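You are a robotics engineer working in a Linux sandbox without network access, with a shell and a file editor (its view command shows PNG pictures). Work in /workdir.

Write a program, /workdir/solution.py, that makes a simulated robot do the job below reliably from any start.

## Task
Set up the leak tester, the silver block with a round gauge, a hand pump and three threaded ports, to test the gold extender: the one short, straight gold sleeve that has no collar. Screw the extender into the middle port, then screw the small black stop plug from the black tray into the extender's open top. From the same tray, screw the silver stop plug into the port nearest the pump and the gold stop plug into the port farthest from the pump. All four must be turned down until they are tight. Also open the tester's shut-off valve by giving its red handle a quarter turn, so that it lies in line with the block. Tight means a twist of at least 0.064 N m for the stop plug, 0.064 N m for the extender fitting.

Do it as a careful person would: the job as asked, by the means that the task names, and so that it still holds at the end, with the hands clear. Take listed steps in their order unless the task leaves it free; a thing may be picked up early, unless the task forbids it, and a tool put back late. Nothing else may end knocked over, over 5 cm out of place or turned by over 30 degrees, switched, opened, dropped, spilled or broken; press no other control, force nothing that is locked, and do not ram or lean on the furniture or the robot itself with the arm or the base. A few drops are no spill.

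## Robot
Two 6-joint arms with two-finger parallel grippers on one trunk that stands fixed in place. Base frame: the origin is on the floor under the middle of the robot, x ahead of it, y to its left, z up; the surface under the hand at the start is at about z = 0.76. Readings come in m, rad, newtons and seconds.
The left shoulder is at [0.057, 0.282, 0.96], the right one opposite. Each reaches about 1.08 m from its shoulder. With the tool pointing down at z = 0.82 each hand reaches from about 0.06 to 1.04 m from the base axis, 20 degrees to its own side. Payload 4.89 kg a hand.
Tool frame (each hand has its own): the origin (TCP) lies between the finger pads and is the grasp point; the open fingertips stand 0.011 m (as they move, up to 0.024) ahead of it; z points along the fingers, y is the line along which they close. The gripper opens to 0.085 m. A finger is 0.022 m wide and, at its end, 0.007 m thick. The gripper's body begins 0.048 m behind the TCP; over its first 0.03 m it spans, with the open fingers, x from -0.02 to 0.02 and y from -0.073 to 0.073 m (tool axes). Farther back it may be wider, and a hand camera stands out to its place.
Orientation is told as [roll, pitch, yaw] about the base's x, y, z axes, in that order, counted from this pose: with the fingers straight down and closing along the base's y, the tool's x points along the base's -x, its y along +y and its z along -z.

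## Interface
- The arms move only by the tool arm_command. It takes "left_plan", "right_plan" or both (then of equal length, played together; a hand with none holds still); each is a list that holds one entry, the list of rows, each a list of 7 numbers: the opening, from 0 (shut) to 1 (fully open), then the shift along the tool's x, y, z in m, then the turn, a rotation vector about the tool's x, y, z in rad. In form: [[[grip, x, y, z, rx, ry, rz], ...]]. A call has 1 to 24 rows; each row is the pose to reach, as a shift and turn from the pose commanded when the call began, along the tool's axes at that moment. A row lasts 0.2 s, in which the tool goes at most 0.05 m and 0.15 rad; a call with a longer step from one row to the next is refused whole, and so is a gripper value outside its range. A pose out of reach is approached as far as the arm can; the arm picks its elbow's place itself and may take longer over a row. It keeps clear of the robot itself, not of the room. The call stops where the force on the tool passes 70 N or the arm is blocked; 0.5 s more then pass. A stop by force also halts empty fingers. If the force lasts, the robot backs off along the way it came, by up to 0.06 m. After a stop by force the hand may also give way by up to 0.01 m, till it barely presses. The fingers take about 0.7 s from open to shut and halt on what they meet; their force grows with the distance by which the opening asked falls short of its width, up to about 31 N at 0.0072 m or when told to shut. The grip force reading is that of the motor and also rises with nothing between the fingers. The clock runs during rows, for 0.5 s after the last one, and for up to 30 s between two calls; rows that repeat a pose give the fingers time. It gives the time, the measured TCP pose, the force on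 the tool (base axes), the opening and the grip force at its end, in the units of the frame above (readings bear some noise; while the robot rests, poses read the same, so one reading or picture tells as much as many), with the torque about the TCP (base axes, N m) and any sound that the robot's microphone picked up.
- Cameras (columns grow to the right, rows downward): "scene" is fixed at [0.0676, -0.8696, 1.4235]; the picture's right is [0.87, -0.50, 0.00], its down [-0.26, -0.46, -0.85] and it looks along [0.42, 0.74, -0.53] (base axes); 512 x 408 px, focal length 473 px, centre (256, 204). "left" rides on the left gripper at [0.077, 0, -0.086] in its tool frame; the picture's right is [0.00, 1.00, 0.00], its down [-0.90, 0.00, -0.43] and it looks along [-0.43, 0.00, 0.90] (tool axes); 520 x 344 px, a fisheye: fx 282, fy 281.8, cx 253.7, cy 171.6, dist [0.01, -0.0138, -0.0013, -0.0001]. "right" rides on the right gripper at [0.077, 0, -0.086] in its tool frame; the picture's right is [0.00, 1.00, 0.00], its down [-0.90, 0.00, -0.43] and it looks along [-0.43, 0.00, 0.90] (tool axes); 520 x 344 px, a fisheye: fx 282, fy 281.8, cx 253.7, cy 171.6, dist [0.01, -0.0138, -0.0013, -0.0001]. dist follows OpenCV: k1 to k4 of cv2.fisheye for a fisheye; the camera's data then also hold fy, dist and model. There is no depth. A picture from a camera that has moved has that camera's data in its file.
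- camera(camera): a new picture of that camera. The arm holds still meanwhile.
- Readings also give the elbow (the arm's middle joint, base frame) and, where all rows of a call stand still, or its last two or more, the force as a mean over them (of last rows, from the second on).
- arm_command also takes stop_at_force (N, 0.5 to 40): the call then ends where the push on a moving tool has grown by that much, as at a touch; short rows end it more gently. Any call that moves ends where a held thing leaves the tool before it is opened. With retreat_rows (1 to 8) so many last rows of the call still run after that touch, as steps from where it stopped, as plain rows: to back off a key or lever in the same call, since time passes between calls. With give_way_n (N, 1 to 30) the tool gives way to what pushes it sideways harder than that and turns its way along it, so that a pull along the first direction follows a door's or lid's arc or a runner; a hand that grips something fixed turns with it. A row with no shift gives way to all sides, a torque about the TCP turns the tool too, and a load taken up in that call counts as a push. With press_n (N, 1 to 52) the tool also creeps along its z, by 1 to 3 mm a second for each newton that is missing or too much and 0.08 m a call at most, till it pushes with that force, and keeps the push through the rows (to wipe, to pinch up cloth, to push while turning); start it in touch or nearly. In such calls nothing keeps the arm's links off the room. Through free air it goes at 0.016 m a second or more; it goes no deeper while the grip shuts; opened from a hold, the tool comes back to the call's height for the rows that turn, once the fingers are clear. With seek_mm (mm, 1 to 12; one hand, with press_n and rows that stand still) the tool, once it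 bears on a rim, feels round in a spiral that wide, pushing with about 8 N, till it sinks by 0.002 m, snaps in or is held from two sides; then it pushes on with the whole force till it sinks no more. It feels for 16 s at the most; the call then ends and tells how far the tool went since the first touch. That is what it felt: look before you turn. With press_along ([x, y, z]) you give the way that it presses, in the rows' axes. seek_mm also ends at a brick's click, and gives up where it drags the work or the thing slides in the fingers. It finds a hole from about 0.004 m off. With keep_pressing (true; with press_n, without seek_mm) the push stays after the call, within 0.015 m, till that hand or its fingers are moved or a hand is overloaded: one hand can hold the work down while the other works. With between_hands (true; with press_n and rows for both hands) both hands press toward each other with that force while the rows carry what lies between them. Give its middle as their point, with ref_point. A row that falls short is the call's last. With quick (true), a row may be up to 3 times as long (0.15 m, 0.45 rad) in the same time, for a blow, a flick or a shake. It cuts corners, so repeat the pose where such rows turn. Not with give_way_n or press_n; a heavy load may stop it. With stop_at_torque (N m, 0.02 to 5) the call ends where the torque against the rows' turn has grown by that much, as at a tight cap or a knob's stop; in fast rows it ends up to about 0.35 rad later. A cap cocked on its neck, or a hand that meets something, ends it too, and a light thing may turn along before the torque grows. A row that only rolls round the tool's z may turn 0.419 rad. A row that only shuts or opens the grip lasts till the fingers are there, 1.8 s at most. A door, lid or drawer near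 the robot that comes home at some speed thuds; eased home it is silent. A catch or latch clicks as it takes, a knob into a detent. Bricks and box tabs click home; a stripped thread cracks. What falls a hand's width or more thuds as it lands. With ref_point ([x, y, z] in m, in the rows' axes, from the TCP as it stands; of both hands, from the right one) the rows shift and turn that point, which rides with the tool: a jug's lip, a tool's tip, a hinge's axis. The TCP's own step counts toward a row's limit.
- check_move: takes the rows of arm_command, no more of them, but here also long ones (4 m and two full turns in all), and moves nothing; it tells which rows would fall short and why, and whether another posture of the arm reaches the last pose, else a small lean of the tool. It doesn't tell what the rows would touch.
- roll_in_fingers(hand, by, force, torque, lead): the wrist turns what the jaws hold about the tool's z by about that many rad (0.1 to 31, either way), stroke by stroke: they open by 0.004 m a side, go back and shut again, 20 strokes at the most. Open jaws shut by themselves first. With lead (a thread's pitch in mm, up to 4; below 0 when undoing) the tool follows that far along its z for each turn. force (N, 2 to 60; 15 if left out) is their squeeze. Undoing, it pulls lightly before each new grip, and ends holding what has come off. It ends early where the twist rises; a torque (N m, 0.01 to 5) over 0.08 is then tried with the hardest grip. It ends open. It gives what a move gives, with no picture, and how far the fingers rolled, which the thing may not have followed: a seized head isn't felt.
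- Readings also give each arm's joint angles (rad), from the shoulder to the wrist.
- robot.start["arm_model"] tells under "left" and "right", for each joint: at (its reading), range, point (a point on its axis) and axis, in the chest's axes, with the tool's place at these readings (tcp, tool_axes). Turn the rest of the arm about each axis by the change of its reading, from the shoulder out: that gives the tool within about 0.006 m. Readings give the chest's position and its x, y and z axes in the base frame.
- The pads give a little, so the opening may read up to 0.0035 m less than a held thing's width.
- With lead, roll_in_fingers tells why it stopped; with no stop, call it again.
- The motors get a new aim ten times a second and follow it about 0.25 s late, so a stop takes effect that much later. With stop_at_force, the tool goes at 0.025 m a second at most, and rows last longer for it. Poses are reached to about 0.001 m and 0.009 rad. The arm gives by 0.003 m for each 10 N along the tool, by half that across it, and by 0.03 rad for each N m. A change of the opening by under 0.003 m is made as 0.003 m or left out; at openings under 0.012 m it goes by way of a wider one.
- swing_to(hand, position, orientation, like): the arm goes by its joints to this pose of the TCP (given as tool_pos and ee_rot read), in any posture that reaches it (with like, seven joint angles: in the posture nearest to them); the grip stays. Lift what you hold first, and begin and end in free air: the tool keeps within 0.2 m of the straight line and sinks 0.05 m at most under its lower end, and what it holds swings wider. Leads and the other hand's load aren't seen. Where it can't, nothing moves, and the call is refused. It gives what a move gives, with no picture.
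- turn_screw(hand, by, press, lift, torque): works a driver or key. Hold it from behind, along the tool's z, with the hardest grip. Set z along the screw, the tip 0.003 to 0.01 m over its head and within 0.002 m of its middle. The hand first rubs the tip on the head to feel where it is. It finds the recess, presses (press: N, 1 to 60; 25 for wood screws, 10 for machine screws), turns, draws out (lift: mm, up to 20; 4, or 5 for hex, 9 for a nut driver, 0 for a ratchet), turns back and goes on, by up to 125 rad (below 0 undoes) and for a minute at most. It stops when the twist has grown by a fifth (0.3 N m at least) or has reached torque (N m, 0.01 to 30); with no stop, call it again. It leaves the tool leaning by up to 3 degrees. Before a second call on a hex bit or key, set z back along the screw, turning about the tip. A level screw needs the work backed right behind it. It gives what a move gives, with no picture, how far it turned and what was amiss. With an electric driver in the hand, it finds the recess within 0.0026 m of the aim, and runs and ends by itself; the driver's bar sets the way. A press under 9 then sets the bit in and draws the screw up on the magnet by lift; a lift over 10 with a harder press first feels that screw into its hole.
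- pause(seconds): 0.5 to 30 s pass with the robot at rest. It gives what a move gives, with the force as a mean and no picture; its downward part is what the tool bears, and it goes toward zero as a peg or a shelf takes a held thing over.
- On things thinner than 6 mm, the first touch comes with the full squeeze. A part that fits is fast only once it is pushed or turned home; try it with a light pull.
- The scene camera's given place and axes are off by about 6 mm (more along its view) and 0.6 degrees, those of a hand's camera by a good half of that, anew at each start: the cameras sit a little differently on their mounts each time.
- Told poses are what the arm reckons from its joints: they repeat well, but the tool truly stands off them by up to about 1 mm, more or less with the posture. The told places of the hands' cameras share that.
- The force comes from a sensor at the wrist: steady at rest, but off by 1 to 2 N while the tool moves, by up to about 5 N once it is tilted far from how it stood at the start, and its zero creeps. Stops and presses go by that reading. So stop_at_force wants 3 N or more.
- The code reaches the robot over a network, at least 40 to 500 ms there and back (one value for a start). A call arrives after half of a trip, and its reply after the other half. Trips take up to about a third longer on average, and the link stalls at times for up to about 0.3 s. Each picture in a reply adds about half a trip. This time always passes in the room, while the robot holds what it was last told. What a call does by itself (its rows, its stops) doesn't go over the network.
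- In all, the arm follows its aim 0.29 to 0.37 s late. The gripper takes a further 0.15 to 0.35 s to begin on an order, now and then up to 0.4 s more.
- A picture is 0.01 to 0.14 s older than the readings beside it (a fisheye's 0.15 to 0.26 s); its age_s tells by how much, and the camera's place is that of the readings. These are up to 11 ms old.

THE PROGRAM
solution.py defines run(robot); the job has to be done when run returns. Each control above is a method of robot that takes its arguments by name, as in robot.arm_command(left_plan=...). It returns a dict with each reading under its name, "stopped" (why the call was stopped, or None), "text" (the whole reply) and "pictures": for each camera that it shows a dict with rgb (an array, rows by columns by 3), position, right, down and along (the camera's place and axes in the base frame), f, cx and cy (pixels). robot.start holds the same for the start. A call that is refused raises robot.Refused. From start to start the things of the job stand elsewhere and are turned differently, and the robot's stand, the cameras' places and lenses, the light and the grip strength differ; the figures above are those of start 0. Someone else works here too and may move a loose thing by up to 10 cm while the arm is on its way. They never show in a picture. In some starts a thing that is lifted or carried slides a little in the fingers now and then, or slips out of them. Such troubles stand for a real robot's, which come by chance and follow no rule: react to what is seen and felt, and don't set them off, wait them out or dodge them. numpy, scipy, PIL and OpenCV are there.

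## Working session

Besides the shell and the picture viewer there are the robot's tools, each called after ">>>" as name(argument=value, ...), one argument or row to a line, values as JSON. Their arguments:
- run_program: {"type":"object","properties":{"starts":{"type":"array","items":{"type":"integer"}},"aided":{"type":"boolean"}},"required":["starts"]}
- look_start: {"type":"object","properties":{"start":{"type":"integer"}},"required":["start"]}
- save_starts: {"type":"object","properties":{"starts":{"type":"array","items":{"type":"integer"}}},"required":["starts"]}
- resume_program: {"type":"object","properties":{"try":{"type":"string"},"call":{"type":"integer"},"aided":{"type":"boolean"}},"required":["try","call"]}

Start 0 reads:
time: 0.0
left_tool_pos: [0.5997, 0.2727, 1.1419]
left_ee_rot: [0.0, 0.0, 0.0]
left_force: [0.0, 0.0, 0.0]
left_wrist_torque: [0.0, 0.0, 0.0]
left_width: 0.0851
left_finger_force: 0.1
left_joint angles: [0.024, 0.12, 0.0, 1.445, 1.566, 1.571, 0.024]
left_elbow: [0.1108, 0.4121, 1.382]
right_tool_pos: [0.6332, -0.2203, 1.0784]
right_ee_rot: [0.002, -0.002, -0.002]
right_force: [0.0, 0.0, 0.0]
right_wrist_torque: [0.0, 0.0, 0.0]
right_width: 0.0851
right_finger_force: 0.0
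right_joint angles: [0.112, 0.244, 0.0, 1.459, 1.705, 1.569, 0.113]
right_elbow: [0.1622, -0.4021, 1.372]
chest position: [-0.0, -0.0, 0.96]
chest axes: [[1.0, -0.0002, 0.0], [0.0002, 1.0, 0.0], [0.0, 0.0, 1.0]]
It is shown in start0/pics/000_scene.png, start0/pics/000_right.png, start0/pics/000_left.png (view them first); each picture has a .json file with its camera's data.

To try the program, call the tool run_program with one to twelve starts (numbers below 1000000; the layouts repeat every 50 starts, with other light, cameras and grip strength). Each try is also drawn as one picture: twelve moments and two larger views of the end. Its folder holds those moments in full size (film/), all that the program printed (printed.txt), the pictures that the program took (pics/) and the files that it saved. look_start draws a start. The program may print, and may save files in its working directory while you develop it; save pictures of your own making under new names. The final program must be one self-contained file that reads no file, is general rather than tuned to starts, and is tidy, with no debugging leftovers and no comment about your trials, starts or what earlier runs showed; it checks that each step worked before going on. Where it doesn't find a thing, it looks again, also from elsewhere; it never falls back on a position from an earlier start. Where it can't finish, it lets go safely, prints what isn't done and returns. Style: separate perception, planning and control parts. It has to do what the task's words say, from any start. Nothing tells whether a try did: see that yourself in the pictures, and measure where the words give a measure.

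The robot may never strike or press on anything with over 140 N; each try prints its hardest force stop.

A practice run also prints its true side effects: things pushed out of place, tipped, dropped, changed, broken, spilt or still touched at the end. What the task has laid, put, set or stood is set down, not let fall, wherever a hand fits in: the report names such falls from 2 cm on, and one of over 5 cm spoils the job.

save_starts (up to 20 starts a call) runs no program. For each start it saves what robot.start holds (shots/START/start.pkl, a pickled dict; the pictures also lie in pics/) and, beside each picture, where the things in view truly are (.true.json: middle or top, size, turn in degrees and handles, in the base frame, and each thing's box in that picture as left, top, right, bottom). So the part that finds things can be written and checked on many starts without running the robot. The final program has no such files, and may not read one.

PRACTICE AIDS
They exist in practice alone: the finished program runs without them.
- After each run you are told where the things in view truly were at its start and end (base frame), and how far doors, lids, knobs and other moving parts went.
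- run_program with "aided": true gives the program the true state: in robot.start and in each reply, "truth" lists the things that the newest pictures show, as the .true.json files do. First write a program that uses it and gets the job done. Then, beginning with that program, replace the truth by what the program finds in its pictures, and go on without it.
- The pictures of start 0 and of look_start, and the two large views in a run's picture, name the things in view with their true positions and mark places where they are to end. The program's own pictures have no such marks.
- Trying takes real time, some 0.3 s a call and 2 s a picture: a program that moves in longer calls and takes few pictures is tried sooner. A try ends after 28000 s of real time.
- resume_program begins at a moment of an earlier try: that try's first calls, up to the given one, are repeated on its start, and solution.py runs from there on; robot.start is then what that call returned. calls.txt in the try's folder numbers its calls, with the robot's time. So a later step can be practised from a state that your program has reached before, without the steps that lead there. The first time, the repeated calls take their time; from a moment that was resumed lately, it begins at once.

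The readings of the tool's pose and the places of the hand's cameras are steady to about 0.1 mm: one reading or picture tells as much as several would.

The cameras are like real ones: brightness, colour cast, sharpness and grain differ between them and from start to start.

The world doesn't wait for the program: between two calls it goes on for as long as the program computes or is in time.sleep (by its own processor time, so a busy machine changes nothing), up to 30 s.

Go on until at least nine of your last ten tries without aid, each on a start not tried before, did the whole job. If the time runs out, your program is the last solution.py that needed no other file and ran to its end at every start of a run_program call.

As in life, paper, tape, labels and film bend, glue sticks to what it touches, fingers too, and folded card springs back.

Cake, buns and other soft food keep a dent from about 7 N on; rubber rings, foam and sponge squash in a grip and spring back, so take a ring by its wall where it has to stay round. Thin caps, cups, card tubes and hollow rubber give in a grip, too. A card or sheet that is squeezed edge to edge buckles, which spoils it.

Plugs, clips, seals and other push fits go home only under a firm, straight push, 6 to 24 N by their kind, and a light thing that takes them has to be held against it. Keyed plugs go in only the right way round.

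```bash
cd /workdir && ls -laR . | head -50 && cat start0/pics/*.json && nproc && free -g && python3 -c "import cv2, scipy, numpy; print(cv2.__version__, scipy.__version__, numpy.__version__)"; pip list 2>/dev/null
```

```text
.:
total 16
drwxr-xr-x  4 agent agent 4096 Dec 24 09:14 .
drwxr-xr-x 22 root  root  4096 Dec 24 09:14 ..
drwxr-xr-x  2 agent agent 4096 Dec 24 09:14 pics
drwxr-xr-x  3 agent agent 4096 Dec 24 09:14 start0

./pics:
total 8
drwxr-xr-x 2 agent agent 4096 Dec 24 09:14 .
drwxr-xr-x 4 agent agent 4096 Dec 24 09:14 ..

./start0:
total 12
drwxr-xr-x 3 agent agent 4096 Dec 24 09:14 .
drwxr-xr-x 4 agent agent 4096 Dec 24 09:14 ..
drwxr-xr-x 2 agent agent 4096 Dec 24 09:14 pics

./start0/pics:
total 1000
drwxr-xr-x 2 agent agent   4096 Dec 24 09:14 .
drwxr-xr-x 3 agent agent   4096 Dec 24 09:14 ..
-rw-r--r-- 1 agent agent    273 Jan  1  1970 000_left.json
-rw-r--r-- 1 agent agent 301740 Jan  1  1970 000_left.png
-rw-r--r-- 1 agent agent    271 Jan  1  1970 000_right.json
-rw-r--r-- 1 agent agent 304571 Jan  1  1970 000_right.png
-rw-r--r-- 1 agent agent    198 Jan  1  1970 000_scene.json
-rw-r--r-- 1 agent agent 392424 Jan  1  1970 000_scene.png
{"position": [0.5226, 0.2728, 1.2279], "right": [0.0009, 1.0, -0.0012], "down": [0.9025, -0.0003, 0.4307], "along": [0.4307, -0.0015, -0.9025], "f": 282.0, "cx": 253.7, "cy": 171.6, "fy": 281.8, "dist": [0.01, -0.0138, -0.0013, -0.0001], "model": "fisheye", "age_s": 0.208}{"position": [0.5565, -0.2203, 1.1645], "right": [0.0015, 1.0, 0.001], "down": [0.9022, -0.0019, 0.4313], "along": [0.4313, 0.0002, -0.9022], "f": 282.0, "cx": 253.7, "cy": 171.6, "fy": 281.8, "dist": [0.01, -0.0138, -0.0013, -0.0001], "model": "fisheye", "age_s": 0.209}{"position": [0.0676, -0.8696, 1.4235], "right": [0.8674, -0.4976, 0.0], "down":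 [-0.262, -0.4567, -0.8501], "along": [0.4231, 0.7374, -0.5265], "f": 472.7, "cx": 256.0, "cy": 204.0, "age_s": 0.051}2
               total        used        free      shared  buff/cache   available
Mem:               3           0           3           0           0           3
Swap:              0           0           0
4.12.0 1.16.1 2.3.5
```

View /workdir/start0/pics/000_scene.png

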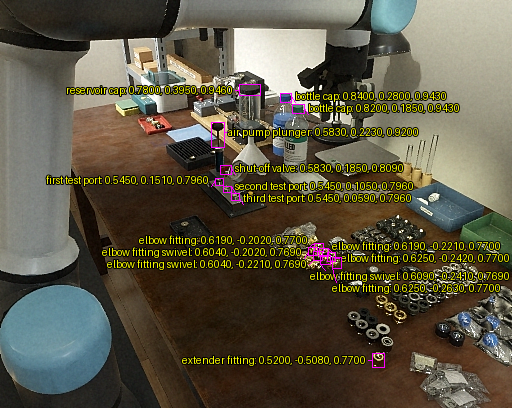

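View /workdir/start0/pics/000_right.png

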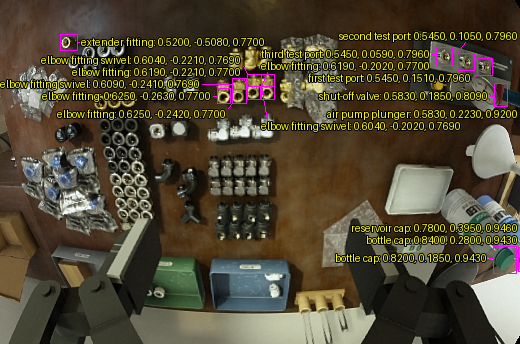

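View /workdir/start0/pics/000_left.png

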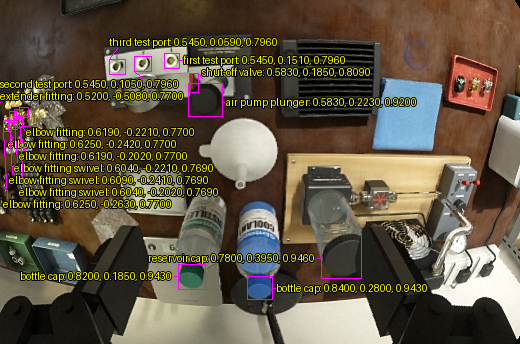

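>>> save_starts(
  starts=[0,1,2,3,4,5,6,7,8,9,10,11,12,13,14,15,16,17,18,19],
)

```text
shots/0: start.pkl, pics/000_scene.true.json, pics/000_right.true.json, pics/000_left.true.json
shots/1: start.pkl, pics/000_scene.true.json, pics/000_right.true.json, pics/000_left.true.json
shots/2: start.pkl, pics/000_scene.true.json, pics/000_right.true.json, pics/000_left.true.json
shots/3: start.pkl, pics/000_scene.true.json, pics/000_right.true.json, pics/000_left.true.json
shots/4: start.pkl, pics/000_scene.true.json, pics/000_right.true.json, pics/000_left.true.json
shots/5: start.pkl, pics/000_scene.true.json, pics/000_right.true.json, pics/000_left.true.json
shots/6: start.pkl, pics/000_scene.true.json, pics/000_right.true.json, pics/000_left.true.json
shots/7: start.pkl, pics/000_scene.true.json, pics/000_right.true.json, pics/000_left.true.json
shots/8: start.pkl, pics/000_scene.true.json, pics/000_right.true.json, pics/000_left.true.json
shots/9: start.pkl, pics/000_scene.true.json, pics/000_right.true.json, pics/000_left.true.json
shots/10: start.pkl, pics/000_scene.true.json, pics/000_right.true.json, pics/000_left.true.json
shots/11: start.pkl, pics/000_scene.true.json, pics/000_right.true.json, pics/000_left.true.json
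shots/12: start.pkl, pics/000_scene.true.json, pics/000_right.true.json, pics/000_left.true.json
shots/13: start.pkl, pics/000_scene.true.json, pics/000_right.true.json, pics/000_left.true.json
shots/14: start.pkl, pics/000_scene.true.json, pics/000_right.true.json, pics/000_left.true.json
shots/15: start.pkl, pics/000_scene.true.json, pics/000_right.true.json, pics/000_left.true.json
shots/16: start.pkl, pics/000_scene.true.json, pics/000_right.true.json, pics/000_left.true.json
shots/17: start.pkl, pics/000_scene.true.json, pics/000_right.true.json, pics/000_left.true.json
shots/18: start.pkl, pics/000_scene.true.json, pics/000_right.true.json, pics/000_left.true.json
shots/19: start.pkl, pics/000_scene.true.json, pics/000_right.true.json, pics/000_left.true.json
```

```bash
cd /workdir && ls -R shots/0 && python3 -c "
import json,pickle
for c in ['scene','right','left']:
    d=json.load(open(f'shots/0/pics/000_{c}.true.json'))
    print(c,type(d))
    for t in (d if isinstance(d,list) else d.get('things',d)): print('  ',t)
s=pickle.load(open('shots/0/start.pkl','rb'))
for k,v in s.items():
    if k=='pictures':
        for c,p in v.items(): print(c,{a:(b if a!='rgb' else b.shape) for a,b in p.items()})
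    else: print(k,v)
"; python3 --version; python3 -c "import torch" ; python3 -c "import sklearn"; which gcc g++ cc
```

```text
shots/0:
pics
start.pkl

shots/0/pics:
000_left.json
000_left.png
000_left.true.json
000_right.json
000_right.png
000_right.true.json
000_scene.json
000_scene.png
000_scene.true.json
scene <class 'dict'>
   {'name': 'second test port', 'centre': [0.545, 0.105, 0.796], 'size': [0.021, 0.021, 0.009], 'yaw': -90.0, 'tilt': 0, 'foot_top_z': [0.792, 0.801], 'box': [223, 186, 231, 192]}
   {'name': 'extender fitting', 'centre': [0.52, -0.508, 0.77], 'size': [0.017, 0.017, 0.02], 'yaw': 77.0, 'tilt': 0, 'foot_top_z': [0.76, 0.78], 'box': [372, 353, 384, 367]}
   {'name': 'first test port', 'centre': [0.545, 0.151, 0.796], 'size': [0.021, 0.021, 0.009], 'yaw': -90.0, 'tilt': 0, 'foot_top_z': [0.792, 0.801], 'box': [215, 178, 223, 185]}
   {'name': 'third test port', 'centre': [0.545, 0.059, 0.796], 'size': [0.021, 0.021, 0.009], 'yaw': -90.0, 'tilt': 0, 'foot_top_z': [0.792, 0.801], 'box': [231, 193, 239, 200]}
   {'name': 'shut-off valve', 'centre': [0.583, 0.185, 0.809], 'handles': [[0.583, 0.185, 0.81]], 'moves': 'turns', 'axis': [0.0, 0.0, -1.0], 'pivot': [0.583, 0.185, 0.796], 'now': 90.0, 'shut_open': [0.0, 90.0], 'box': [220, 165, 231, 174]}
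   {'name': 'air pump plunger', 'centre': [0.583, 0.223, 0.92], 'handles': [[0.583, 0.223, 0.932]], 'moves': 'slides', 'axis': [0.0, 0.0, -1.0], 'now': -0.0, 'shut_open': [0.0, 0.05], 'box': [211, 122, 224, 147]}
   {'name': 'reservoir cap', 'centre': [0.78, 0.395, 0.946], 'size': [0.063, 0.063, 0.015], 'yaw': -90.0, 'tilt': 0, 'foot_top_z': [0.938, 0.953], 'box': [239, 84, 260, 95]}
   {'name': 'bottle cap', 'centre': [0.82, 0.185, 0.943], 'size': [0.034, 0.034, 0.016], 'yaw': -102.0, 'tilt': 0, 'foot_top_z': [0.935, 0.951], 'box': [292, 104, 304, 113]}
   {'name': 'elbow fitting', 'centre': [0.619, -0.221, 0.77], 'size': [0.02, 0.016, 0.017], 'yaw': -67.0, 'tilt': 94, 'foot_top_z': [0.758, 0.782], 'box': [319, 248, 328, 256]}
   {'name': 'elbow fitting', 'centre': [0.625, -0.242, 0.77], 'size': [0.02, 0.016, 0.017], 'yaw': -56.0, 'tilt': 95, 'foot_top_z': [0.758, 0.781], 'box': [327, 252, 335, 261]}
   {'name': 'elbow fitting', 'centre': [0.619, -0.202, 0.77], 'size': [0.02, 0.016, 0.017], 'yaw': -45.0, 'tilt': 96, 'foot_top_z': [0.758, 0.781], 'box': [314, 243, 323, 251]}
   {'name': 'bottle cap', 'centre': [0.84, 0.28, 0.943], 'size': [0.034, 0.034, 0.016], 'yaw': -80.0, 'tilt': 0, 'foot_top_z': [0.935, 0.951], 'box': [280, 93, 291, 102]}
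   {'name': 'elbow fitting swivel', 'centre': [0.604, -0.221, 0.769], 'moves': 'turns', 'axis': [1.0, -0.02, -0.08], 'pivot': [0.601, -0.221, 0.77], 'now': 0.0, 'shut_open': [0.0, 360.0], 'box': [313, 251, 322, 260]}
   {'name': 'elbow fitting swivel', 'centre': [0.609, -0.241, 0.769], 'moves': 'turns', 'axis': [1.0, 0.0, -0.09], 'pivot': [0.606, -0.241, 0.77], 'now': 0.0, 'shut_open': [0.0, 360.0], 'box': [320, 255, 330, 264]}
   {'name': 'elbow fitting swivel', 'centre': [0.604, -0.202, 0.769], 'moves': 'turns', 'axis': [0.99, 0.0, -0.1], 'pivot': [0.601, -0.202, 0.77], 'now': -0.0, 'shut_open': [0.0, 360.0], 'box': [308, 247, 317, 255]}
   {'name': 'elbow fitting', 'centre': [0.625, -0.263, 0.77], 'size': [0.02, 0.016, 0.017], 'yaw': 32.0, 'tilt': 96, 'foot_top_z': [0.758, 0.781], 'box': [332, 257, 341, 268]}
right <class 'dict'>
   {'name': 'second test port', 'centre': [0.545, 0.105, 0.796], 'size': [0.021, 0.021, 0.009], 'yaw': -90.0, 'tilt': 0, 'foot_top_z': [0.792, 0.801], 'box': [457, 53, 474, 70]}
   {'name': 'extender fitting', 'centre': [0.52, -0.508, 0.77], 'size': [0.017, 0.017, 0.02], 'yaw': 77.0, 'tilt': 0, 'foot_top_z': [0.76, 0.78], 'box': [60, 34, 77, 50]}
   {'name': 'first test port', 'centre': [0.545, 0.151, 0.796], 'size': [0.021, 0.021, 0.009], 'yaw': -90.0, 'tilt': 0, 'foot_top_z': [0.792, 0.801], 'box': [477, 58, 492, 75]}
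   {'name': 'third test port', 'centre': [0.545, 0.059, 0.796], 'size': [0.021, 0.021, 0.009], 'yaw': -90.0, 'tilt': 0, 'foot_top_z': [0.792, 0.801], 'box': [436, 47, 452, 65]}
   {'name': 'shut-off valve', 'centre': [0.583, 0.185, 0.809], 'handles': [[0.583, 0.185, 0.81]], 'moves': 'turns', 'axis': [0.0, 0.0, -1.0], 'pivot': [0.583, 0.185, 0.796], 'now': 90.0, 'shut_open': [0.0, 90.0], 'box': [494, 83, 507, 106]}
   {'name': 'air pump plunger', 'centre': [0.583, 0.223, 0.92], 'handles': [[0.583, 0.223, 0.932]], 'moves': 'slides', 'axis': [0.0, 0.0, -1.0], 'now': -0.0, 'shut_open': [0.0, 0.05], 'box': [530, 96, 566, 131]}
   {'name': 'reservoir cap', 'centre': [0.78, 0.395, 0.946], 'size': [0.063, 0.063, 0.015], 'yaw': -90.0, 'tilt': 0, 'foot_top_z': [0.938, 0.953], 'box': [554, 211, 568, 243]}
   {'name': 'bottle cap', 'centre': [0.82, 0.185, 0.943], 'size': [0.034, 0.034, 0.016], 'yaw': -102.0, 'tilt': 0, 'foot_top_z': [0.935, 0.951], 'box': [493, 246, 516, 273]}
   {'name': 'elbow fitting', 'centre': [0.619, -0.221, 0.77], 'size': [0.02, 0.016, 0.017], 'yaw': -67.0, 'tilt': 94, 'foot_top_z': [0.758, 0.782], 'box': [247, 86, 260, 99]}
   {'name': 'elbow fitting', 'centre': [0.625, -0.242, 0.77], 'size': [0.02, 0.016, 0.017], 'yaw': -56.0, 'tilt': 95, 'foot_top_z': [0.758, 0.781], 'box': [232, 89, 246, 103]}
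   {'name': 'elbow fitting', 'centre': [0.619, -0.202, 0.77], 'size': [0.02, 0.016, 0.017], 'yaw': -45.0, 'tilt': 96, 'foot_top_z': [0.758, 0.781], 'box': [261, 86, 274, 99]}
   {'name': 'bottle cap', 'centre': [0.84, 0.28, 0.943], 'size': [0.034, 0.034, 0.016], 'yaw': -80.0, 'tilt': 0, 'foot_top_z': [0.935, 0.951], 'box': [518, 247, 537, 271]}
   {'name': 'elbow fitting swivel', 'centre': [0.604, -0.221, 0.769], 'moves': 'turns', 'axis': [1.0, -0.02, -0.08], 'pivot': [0.601, -0.221, 0.77], 'now': 0.0, 'shut_open': [0.0, 360.0], 'box': [247, 74, 261, 86]}
   {'name': 'elbow fitting swivel', 'centre': [0.609, -0.241, 0.769], 'moves': 'turns', 'axis': [1.0, 0.0, -0.09], 'pivot': [0.606, -0.241, 0.77], 'now': 0.0, 'shut_open': [0.0, 360.0], 'box': [232, 78, 246, 89]}
   {'name': 'elbow fitting swivel', 'centre': [0.604, -0.202, 0.769], 'moves': 'turns', 'axis': [0.99, 0.0, -0.1], 'pivot': [0.601, -0.202, 0.77], 'now': -0.0, 'shut_open': [0.0, 360.0], 'box': [261, 74, 274, 86]}
   {'name': 'elbow fitting', 'centre': [0.625, -0.263, 0.77], 'size': [0.02, 0.016, 0.017], 'yaw': 32.0, 'tilt': 96, 'foot_top_z': [0.758, 0.781], 'box': [217, 88, 230, 103]}
left <class 'dict'>
   {'name': 'second test port', 'centre': [0.545, 0.105, 0.796], 'size': [0.021, 0.021, 0.009], 'yaw': -90.0, 'tilt': 0, 'foot_top_z': [0.792, 0.801], 'box': [134, 56, 151, 71]}
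   {'name': 'extender fitting', 'centre': [0.52, -0.508, 0.77], 'size': [0.017, 0.017, 0.02], 'yaw': 77.0, 'tilt': 0, 'foot_top_z': [0.76, 0.78], 'box': [-51, 91, -42, 101]}
   {'name': 'first test port', 'centre': [0.545, 0.151, 0.796], 'size': [0.021, 0.021, 0.009], 'yaw': -90.0, 'tilt': 0, 'foot_top_z': [0.792, 0.801], 'box': [164, 53, 179, 68]}
   {'name': 'third test port', 'centre': [0.545, 0.059, 0.796], 'size': [0.021, 0.021, 0.009], 'yaw': -90.0, 'tilt': 0, 'foot_top_z': [0.792, 0.801], 'box': [109, 59, 125, 74]}
   {'name': 'shut-off valve', 'centre': [0.583, 0.185, 0.809], 'handles': [[0.583, 0.185, 0.81]], 'moves': 'turns', 'axis': [0.0, 0.0, -1.0], 'pivot': [0.583, 0.185, 0.796], 'now': 90.0, 'shut_open': [0.0, 90.0], 'box': [189, 73, 198, 92]}
   {'name': 'air pump plunger', 'centre': [0.583, 0.223, 0.92], 'handles': [[0.583, 0.223, 0.932]], 'moves': 'slides', 'axis': [0.0, 0.0, -1.0], 'now': -0.0, 'shut_open': [0.0, 0.05], 'box': [188, 83, 222, 116]}
   {'name': 'reservoir cap', 'centre': [0.78, 0.395, 0.946], 'size': [0.063, 0.063, 0.015], 'yaw': -90.0, 'tilt': 0, 'foot_top_z': [0.938, 0.953], 'box': [321, 233, 361, 278]}
   {'name': 'bottle cap', 'centre': [0.82, 0.185, 0.943], 'size': [0.034, 0.034, 0.016], 'yaw': -102.0, 'tilt': 0, 'foot_top_z': [0.935, 0.951], 'box': [178, 264, 205, 289]}
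   {'name': 'elbow fitting', 'centre': [0.619, -0.221, 0.77], 'size': [0.02, 0.016, 0.017], 'yaw': -67.0, 'tilt': 94, 'foot_top_z': [0.758, 0.782], 'box': [13, 116, 22, 127]}
   {'name': 'elbow fitting', 'centre': [0.625, -0.242, 0.77], 'size': [0.02, 0.016, 0.017], 'yaw': -56.0, 'tilt': 95, 'foot_top_z': [0.758, 0.781], 'box': [8, 120, 17, 129]}
   {'name': 'elbow fitting', 'centre': [0.619, -0.202, 0.77], 'size': [0.02, 0.016, 0.017], 'yaw': -45.0, 'tilt': 96, 'foot_top_z': [0.758, 0.781], 'box': [19, 115, 29, 126]}
   {'name': 'bottle cap', 'centre': [0.84, 0.28, 0.943], 'size': [0.034, 0.034, 0.016], 'yaw': -80.0, 'tilt': 0, 'foot_top_z': [0.935, 0.951], 'box': [247, 276, 272, 299]}
   {'name': 'elbow fitting swivel', 'centre': [0.604, -0.221, 0.769], 'moves': 'turns', 'axis': [1.0, -0.02, -0.08], 'pivot': [0.601, -0.221, 0.77], 'now': 0.0, 'shut_open': [0.0, 360.0], 'box': [14, 109, 21, 118]}
   {'name': 'elbow fitting swivel', 'centre': [0.609, -0.241, 0.769], 'moves': 'turns', 'axis': [1.0, 0.0, -0.09], 'pivot': [0.606, -0.241, 0.77], 'now': 0.0, 'shut_open': [0.0, 360.0], 'box': [9, 111, 16, 122]}
   {'name': 'elbow fitting swivel', 'centre': [0.604, -0.202, 0.769], 'moves': 'turns', 'axis': [0.99, 0.0, -0.1], 'pivot': [0.601, -0.202, 0.77], 'now': -0.0, 'shut_open': [0.0, 360.0], 'box': [19, 107, 28, 117]}
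   {'name': 'elbow fitting', 'centre': [0.625, -0.263, 0.77], 'size': [0.02, 0.016, 0.017], 'yaw': 32.0, 'tilt': 96, 'foot_top_z': [0.758, 0.781], 'box': [3, 120, 11, 131]}
stopped None
text time: 0.0
left_tool_pos: [0.5997, 0.2727, 1.1419]
left_ee_rot: [0.0, 0.0, 0.0]
left_force: [0.0, 0.0, 0.0]
left_wrist_torque: [0.0, 0.0, 0.0]
left_width: 0.0851
left_finger_force: 0.1
left_joint angles: [0.024, 0.12, 0.0, 1.445, 1.566, 1.571, 0.024]
left_elbow: [0.1108, 0.4121, 1.382]
right_tool_pos: [0.6332, -0.2203, 1.0784]
right_ee_rot: [0.002, -0.002, -0.002]
right_force: [0.0, 0.0, 0.0]
right_wrist_torque: [0.0, 0.0, 0.0]
right_width: 0.0851
right_finger_force: 0.0
right_joint angles: [0.112, 0.244, 0.0, 1.459, 1.705, 1.569, 0.113]
right_elbow: [0.1622, -0.4021, 1.372]
chest position: [-0.0, -0.0, 0.96]
chest axes: [[1.0, -0.0002, 0.0], [0.0002, 1.0, 0.0], [0.0, 0.0, 1.0]]
time 0.0
left_tool_pos [0.5997, 0.2727, 1.1419]
left_ee_rot [0.0, 0.0, 0.0]
left_force [0.0, 0.0, 0.0]
left_wrist_torque [0.0, 0.0, 0.0]
left_width 0.0851
left_finger_force 0.1
left_joint angles [0.024, 0.12, 0.0, 1.445, 1.566, 1.571, 0.024]
left_elbow [0.1108, 0.4121, 1.382]
right_tool_pos [0.6332, -0.2203, 1.0784]
right_ee_rot [0.002, -0.002, -0.002]
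right_force [0.0, 0.0, 0.0]
right_wrist_torque [0.0, 0.0, 0.0]
right_width 0.0851
right_finger_force 0.0
right_joint angles [0.112, 0.244, 0.0, 1.459, 1.705, 1.569, 0.113]
right_elbow [0.1622, -0.4021, 1.372]
chest position [-0.0, -0.0, 0.96]
chest axes [[1.0, -0.0002, 0.0], [0.0002, 1.0, 0.0], [0.0, 0.0, 1.0]]
scene {'position': array([ 0.0676, -0.8696,  1.4235]), 'right': array([ 0.8674, -0.4976,  0.    ]), 'down': array([-0.262 , -0.4567, -0.8501]), 'along': array([ 0.4231,  0.7374, -0.5265]), 'f': 472.7, 'cx': 256.0, 'cy': 204.0, 'age_s': 0.051, 'rgb': (408, 512, 3)}
right {'position': array([ 0.5565, -0.2203,  1.1645]), 'right': array([0.0015, 1.    , 0.001 ]), 'down': array([ 0.9022, -0.0019,  0.4313]), 'along': array([ 4.313e-01,  2.000e-04, -9.022e-01]), 'f': 282.0, 'cx': 253.7, 'cy': 171.6, 'fy': 281.8, 'dist': array([ 0.01  , -0.0138, -0.0013, -0.0001]), 'model': 'fisheye', 'age_s': 0.209, 'rgb': (344, 520, 3)}
left {'position': array([0.5226, 0.2728, 1.2279]), 'right': array([ 9.0e-04,  1.0e+00, -1.2e-03]), 'down': array([ 9.025e-01, -3.000e-04,  4.307e-01]), 'along': array([ 0.4307, -0.0015, -0.9025]), 'f': 282.0, 'cx': 253.7, 'cy': 171.6, 'fy': 281.8, 'dist': array([ 0.01  , -0.0138, -0.0013, -0.0001]), 'model': 'fisheye', 'age_s': 0.208, 'rgb': (344, 520, 3)}
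arm_model {'left': {'at': [0.02409, 0.12008, 0.0, 1.44566, 1.56626, 1.57045, 0.02391], 'range': [[-2.96706, 2.96706], [-1.65806, 1.95477], [0.0, 0.0], [0.03491, 2.86234], [-1.15192, 4.76475], [-2.96706, 2.96706], [-3.05433, 3.05433]], 'point': [[0.06, 0.42, 0.0], [0.0567, 0.282, 0.0], [0.0567, 0.282, 0.0], [0.1107, 0.4118, 0.4219], [0.5026, 0.4024, 0.424], [0.4995, 0.2754, 0.424], [0.5996, 0.273, 0.324]], 'axis': [[0.0, 0.0, -1.0], [0.024, 0.9997, 0.0], [0.0, 0.0, 0.0], [0.024, 0.9997, 0.0], [-0.024, -0.9997, 0.0], [0.9997, -0.024, 0.0006], [-0.0006, 0.0003, 1.0]], 'slides': [False, False, False, False, False, False, False], 'tcp': [0.5997, 0.2729, 0.182], 'tool_axes': [[-1.0, 0.0001, -0.0006], [0.0001, 1.0, -0.0003], [0.0006, -0.0003, -1.0]]}, 'right': {'at': [0.11205, 0.24487, 0.0, 1.45892, 1.70501, 1.56923, 0.1131], 'range': [[-2.96706, 2.96706], [-1.65806, 1.95477], [0.0, 0.0], [0.03491, 2.86234], [-1.15192, 4.76475], [-2.96706, 2.96706], [-3.05433, 3.05433]], 'point': [[0.06, -0.42, 0.0], [0.0446, -0.2829, 0.0], [0.0446, -0.2829, 0.0], [0.1616, -0.4015, 0.4123], [0.5477, -0.3581, 0.3604], [0.5335, -0.2319, 0.3604], [0.633, -0.2205, 0.2605]], 'axis': [[0.0, 0.0, 1.0], [-0.1118, 0.9937, 0.0], [0.0, 0.0, 0.0], [-0.1118, 0.9937, 0.0], [0.1118, -0.9937, 0.0], [-0.9937, -0.1118, -0.0013], [0.0011, 0.0018, -1.0]], 'slides': [False, False, False, False, False, False, False], 'tcp': [0.6332, -0.2203, 0.1184], 'tool_axes': [[-1.0, 0.0009, -0.0011], [0.0009, 1.0, 0.0018], [0.0011, 0.0018, -1.0]]}}
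Python 3.13.15Traceback (most recent call last):
  File "<string>", line 1, in <module>
    import torch
ModuleNotFoundError: No module named 'torch'
Traceback (most recent call last):
  File "<string>", line 1, in <module>
    import sklearn
ModuleNotFoundError: No module named 'sklearn'
which: no gcc in (/usr/local/sbin:/usr/local/bin:/usr/sbin:/usr/bin:/sbin:/bin)
which: no g++ in (/usr/local/sbin:/usr/local/bin:/usr/sbin:/usr/bin:/sbin:/bin)
which: no cc in (/usr/local/sbin:/usr/local/bin:/usr/sbin:/usr/bin:/sbin:/bin)
```

```bash
cd /workdir && mkdir -p v && python3 -c "
from PIL import Image
for c in ['scene','right','left']:
    im=Image.open(f'shots/0/pics/000_{c}.png'); im.resize((im.width*3,im.height*3),Image.LANCZOS).save(f'v/s0_{c}.png')
"
```

```text
(no output)
```

View /workdir/v/s0_scene.png

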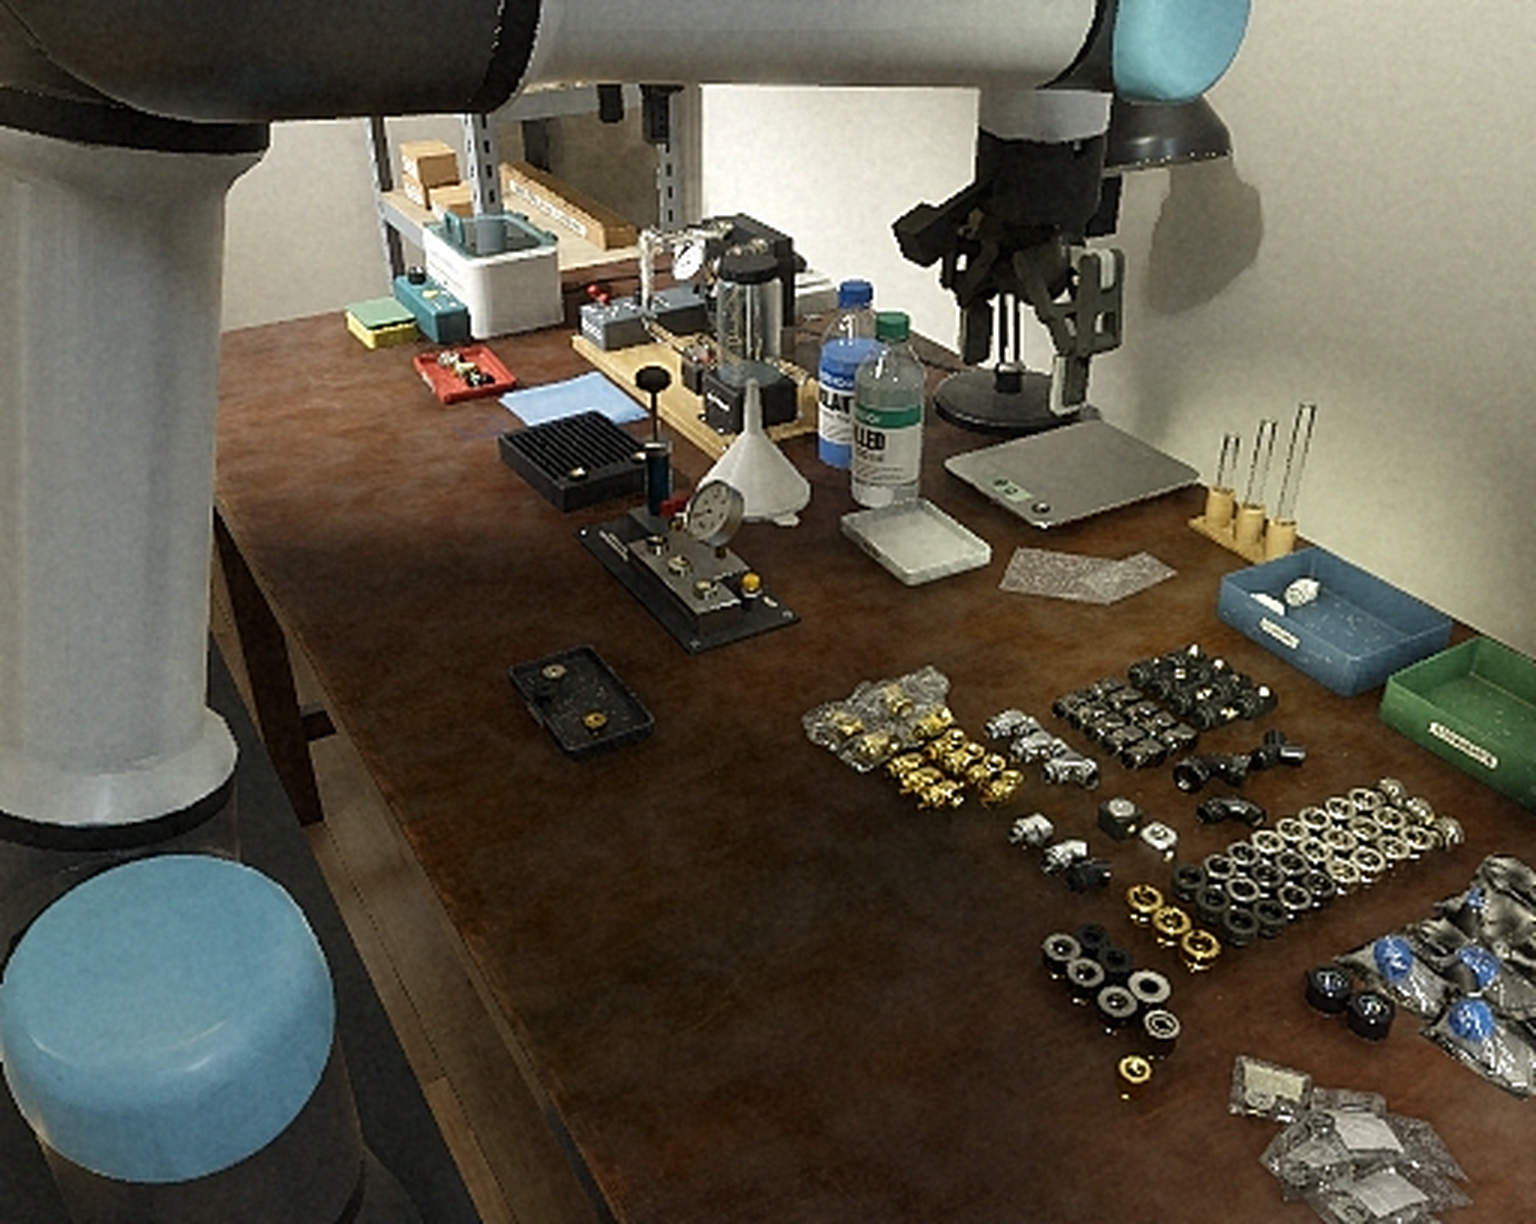

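View /workdir/v/s0_right.png

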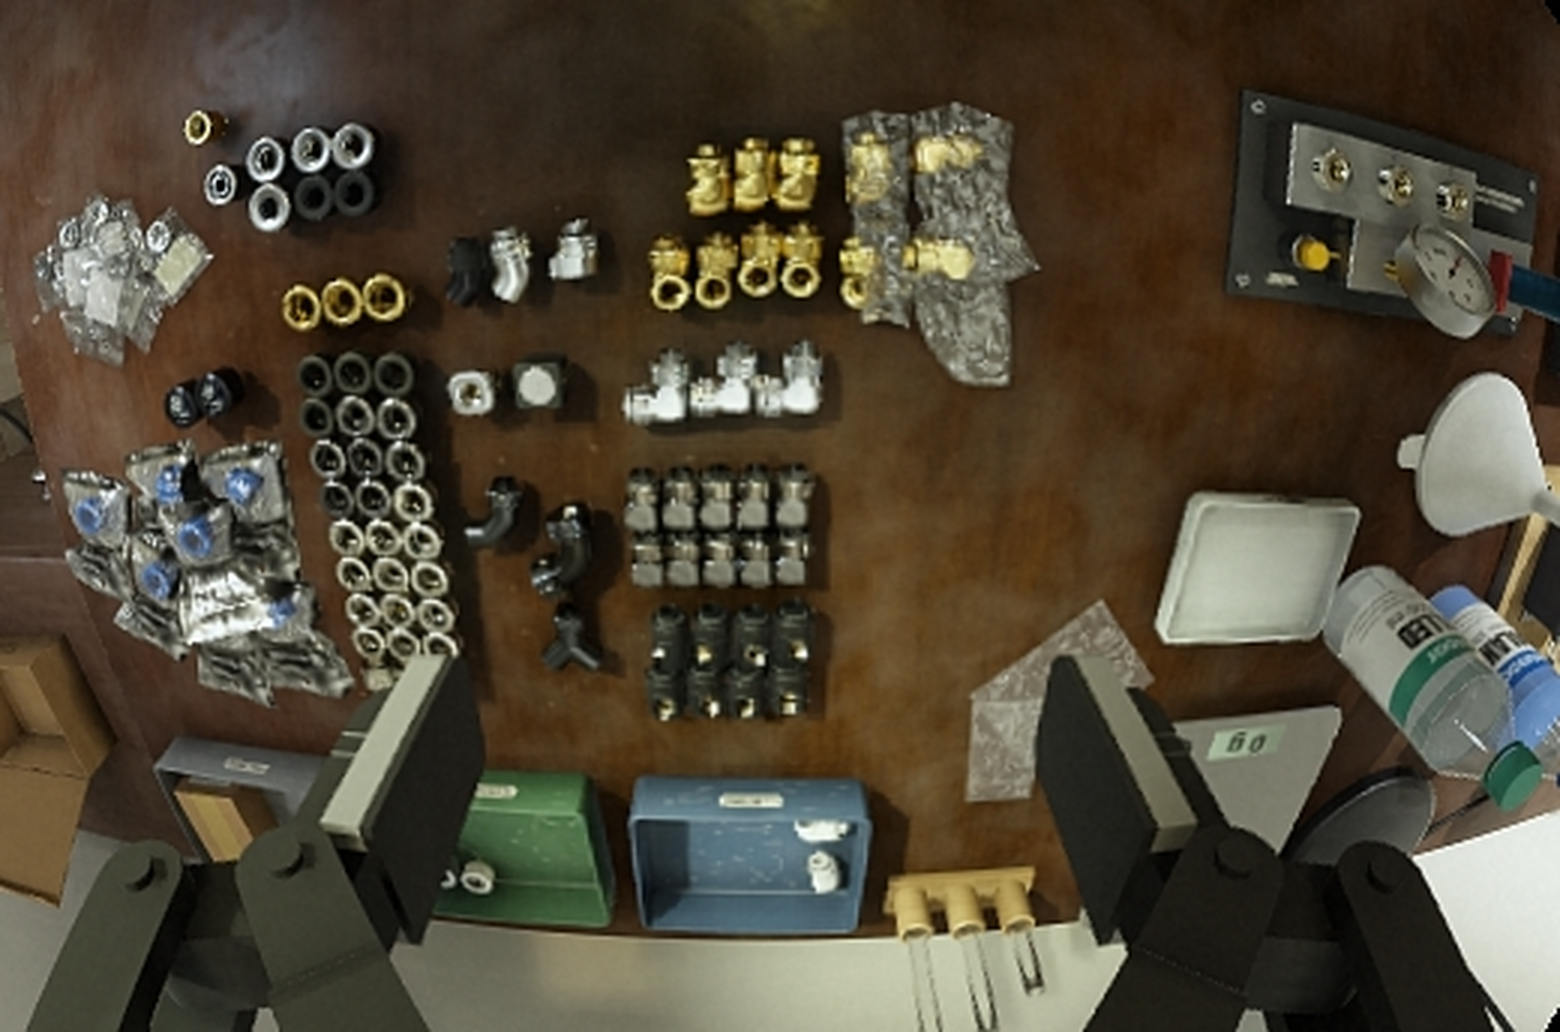

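View /workdir/v/s0_left.png

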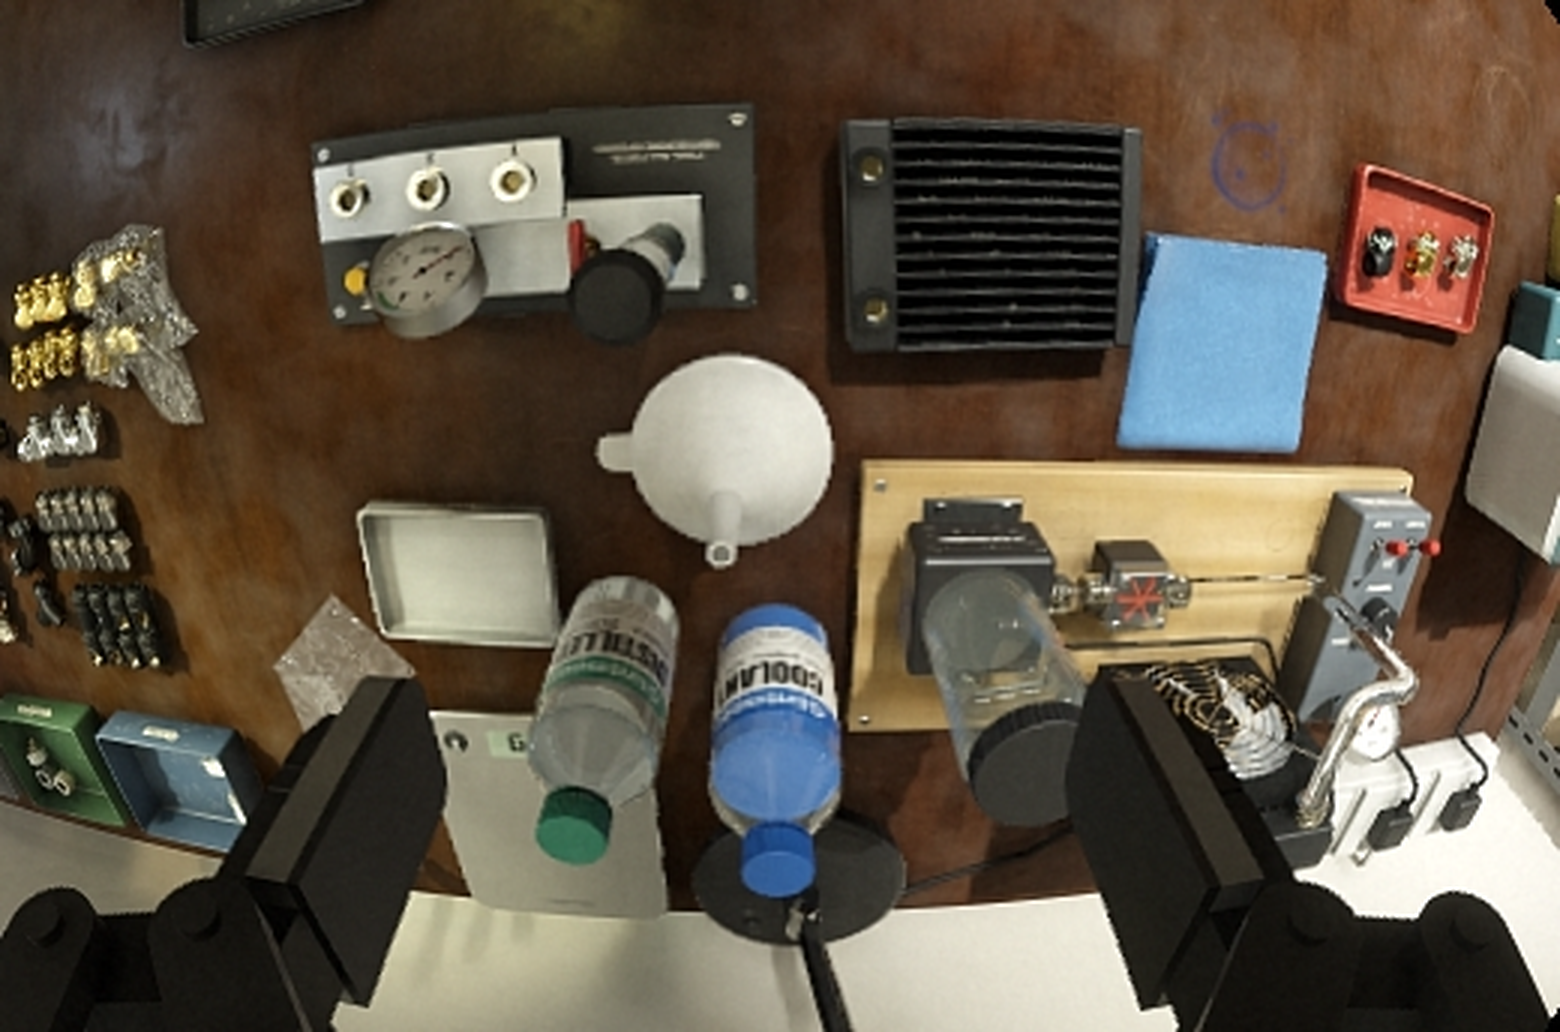

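>>> save_starts(
  starts=[20,21,22,23,24,25,26,27,28,29,30,31,32,33,34,35,36,37,38,39],
)

```text
shots/20: start.pkl, pics/000_scene.true.json, pics/000_right.true.json, pics/000_left.true.json
shots/21: start.pkl, pics/000_scene.true.json, pics/000_right.true.json, pics/000_left.true.json
shots/22: start.pkl, pics/000_scene.true.json, pics/000_right.true.json, pics/000_left.true.json
shots/23: start.pkl, pics/000_scene.true.json, pics/000_right.true.json, pics/000_left.true.json
shots/24: start.pkl, pics/000_scene.true.json, pics/000_right.true.json, pics/000_left.true.json
shots/25: start.pkl, pics/000_scene.true.json, pics/000_right.true.json, pics/000_left.true.json
shots/26: start.pkl, pics/000_scene.true.json, pics/000_right.true.json, pics/000_left.true.json
shots/27: start.pkl, pics/000_scene.true.json, pics/000_right.true.json, pics/000_left.true.json
shots/28: start.pkl, pics/000_scene.true.json, pics/000_right.true.json, pics/000_left.true.json
shots/29: start.pkl, pics/000_scene.true.json, pics/000_right.true.json, pics/000_left.true.json
shots/30: start.pkl, pics/000_scene.true.json, pics/000_right.true.json, pics/000_left.true.json
shots/31: start.pkl, pics/000_scene.true.json, pics/000_right.true.json, pics/000_left.true.json
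shots/32: start.pkl, pics/000_scene.true.json, pics/000_right.true.json, pics/000_left.true.json
shots/33: start.pkl, pics/000_scene.true.json, pics/000_right.true.json, pics/000_left.true.json
shots/34: start.pkl, pics/000_scene.true.json, pics/000_right.true.json, pics/000_left.true.json
shots/35: start.pkl, pics/000_scene.true.json, pics/000_right.true.json, pics/000_left.true.json
shots/36: start.pkl, pics/000_scene.true.json, pics/000_right.true.json, pics/000_left.true.json
shots/37: start.pkl, pics/000_scene.true.json, pics/000_right.true.json, pics/000_left.true.json
shots/38: start.pkl, pics/000_scene.true.json, pics/000_right.true.json, pics/000_left.true.json
shots/39: start.pkl, pics/000_scene.true.json, pics/000_right.true.json, pics/000_left.true.json
```

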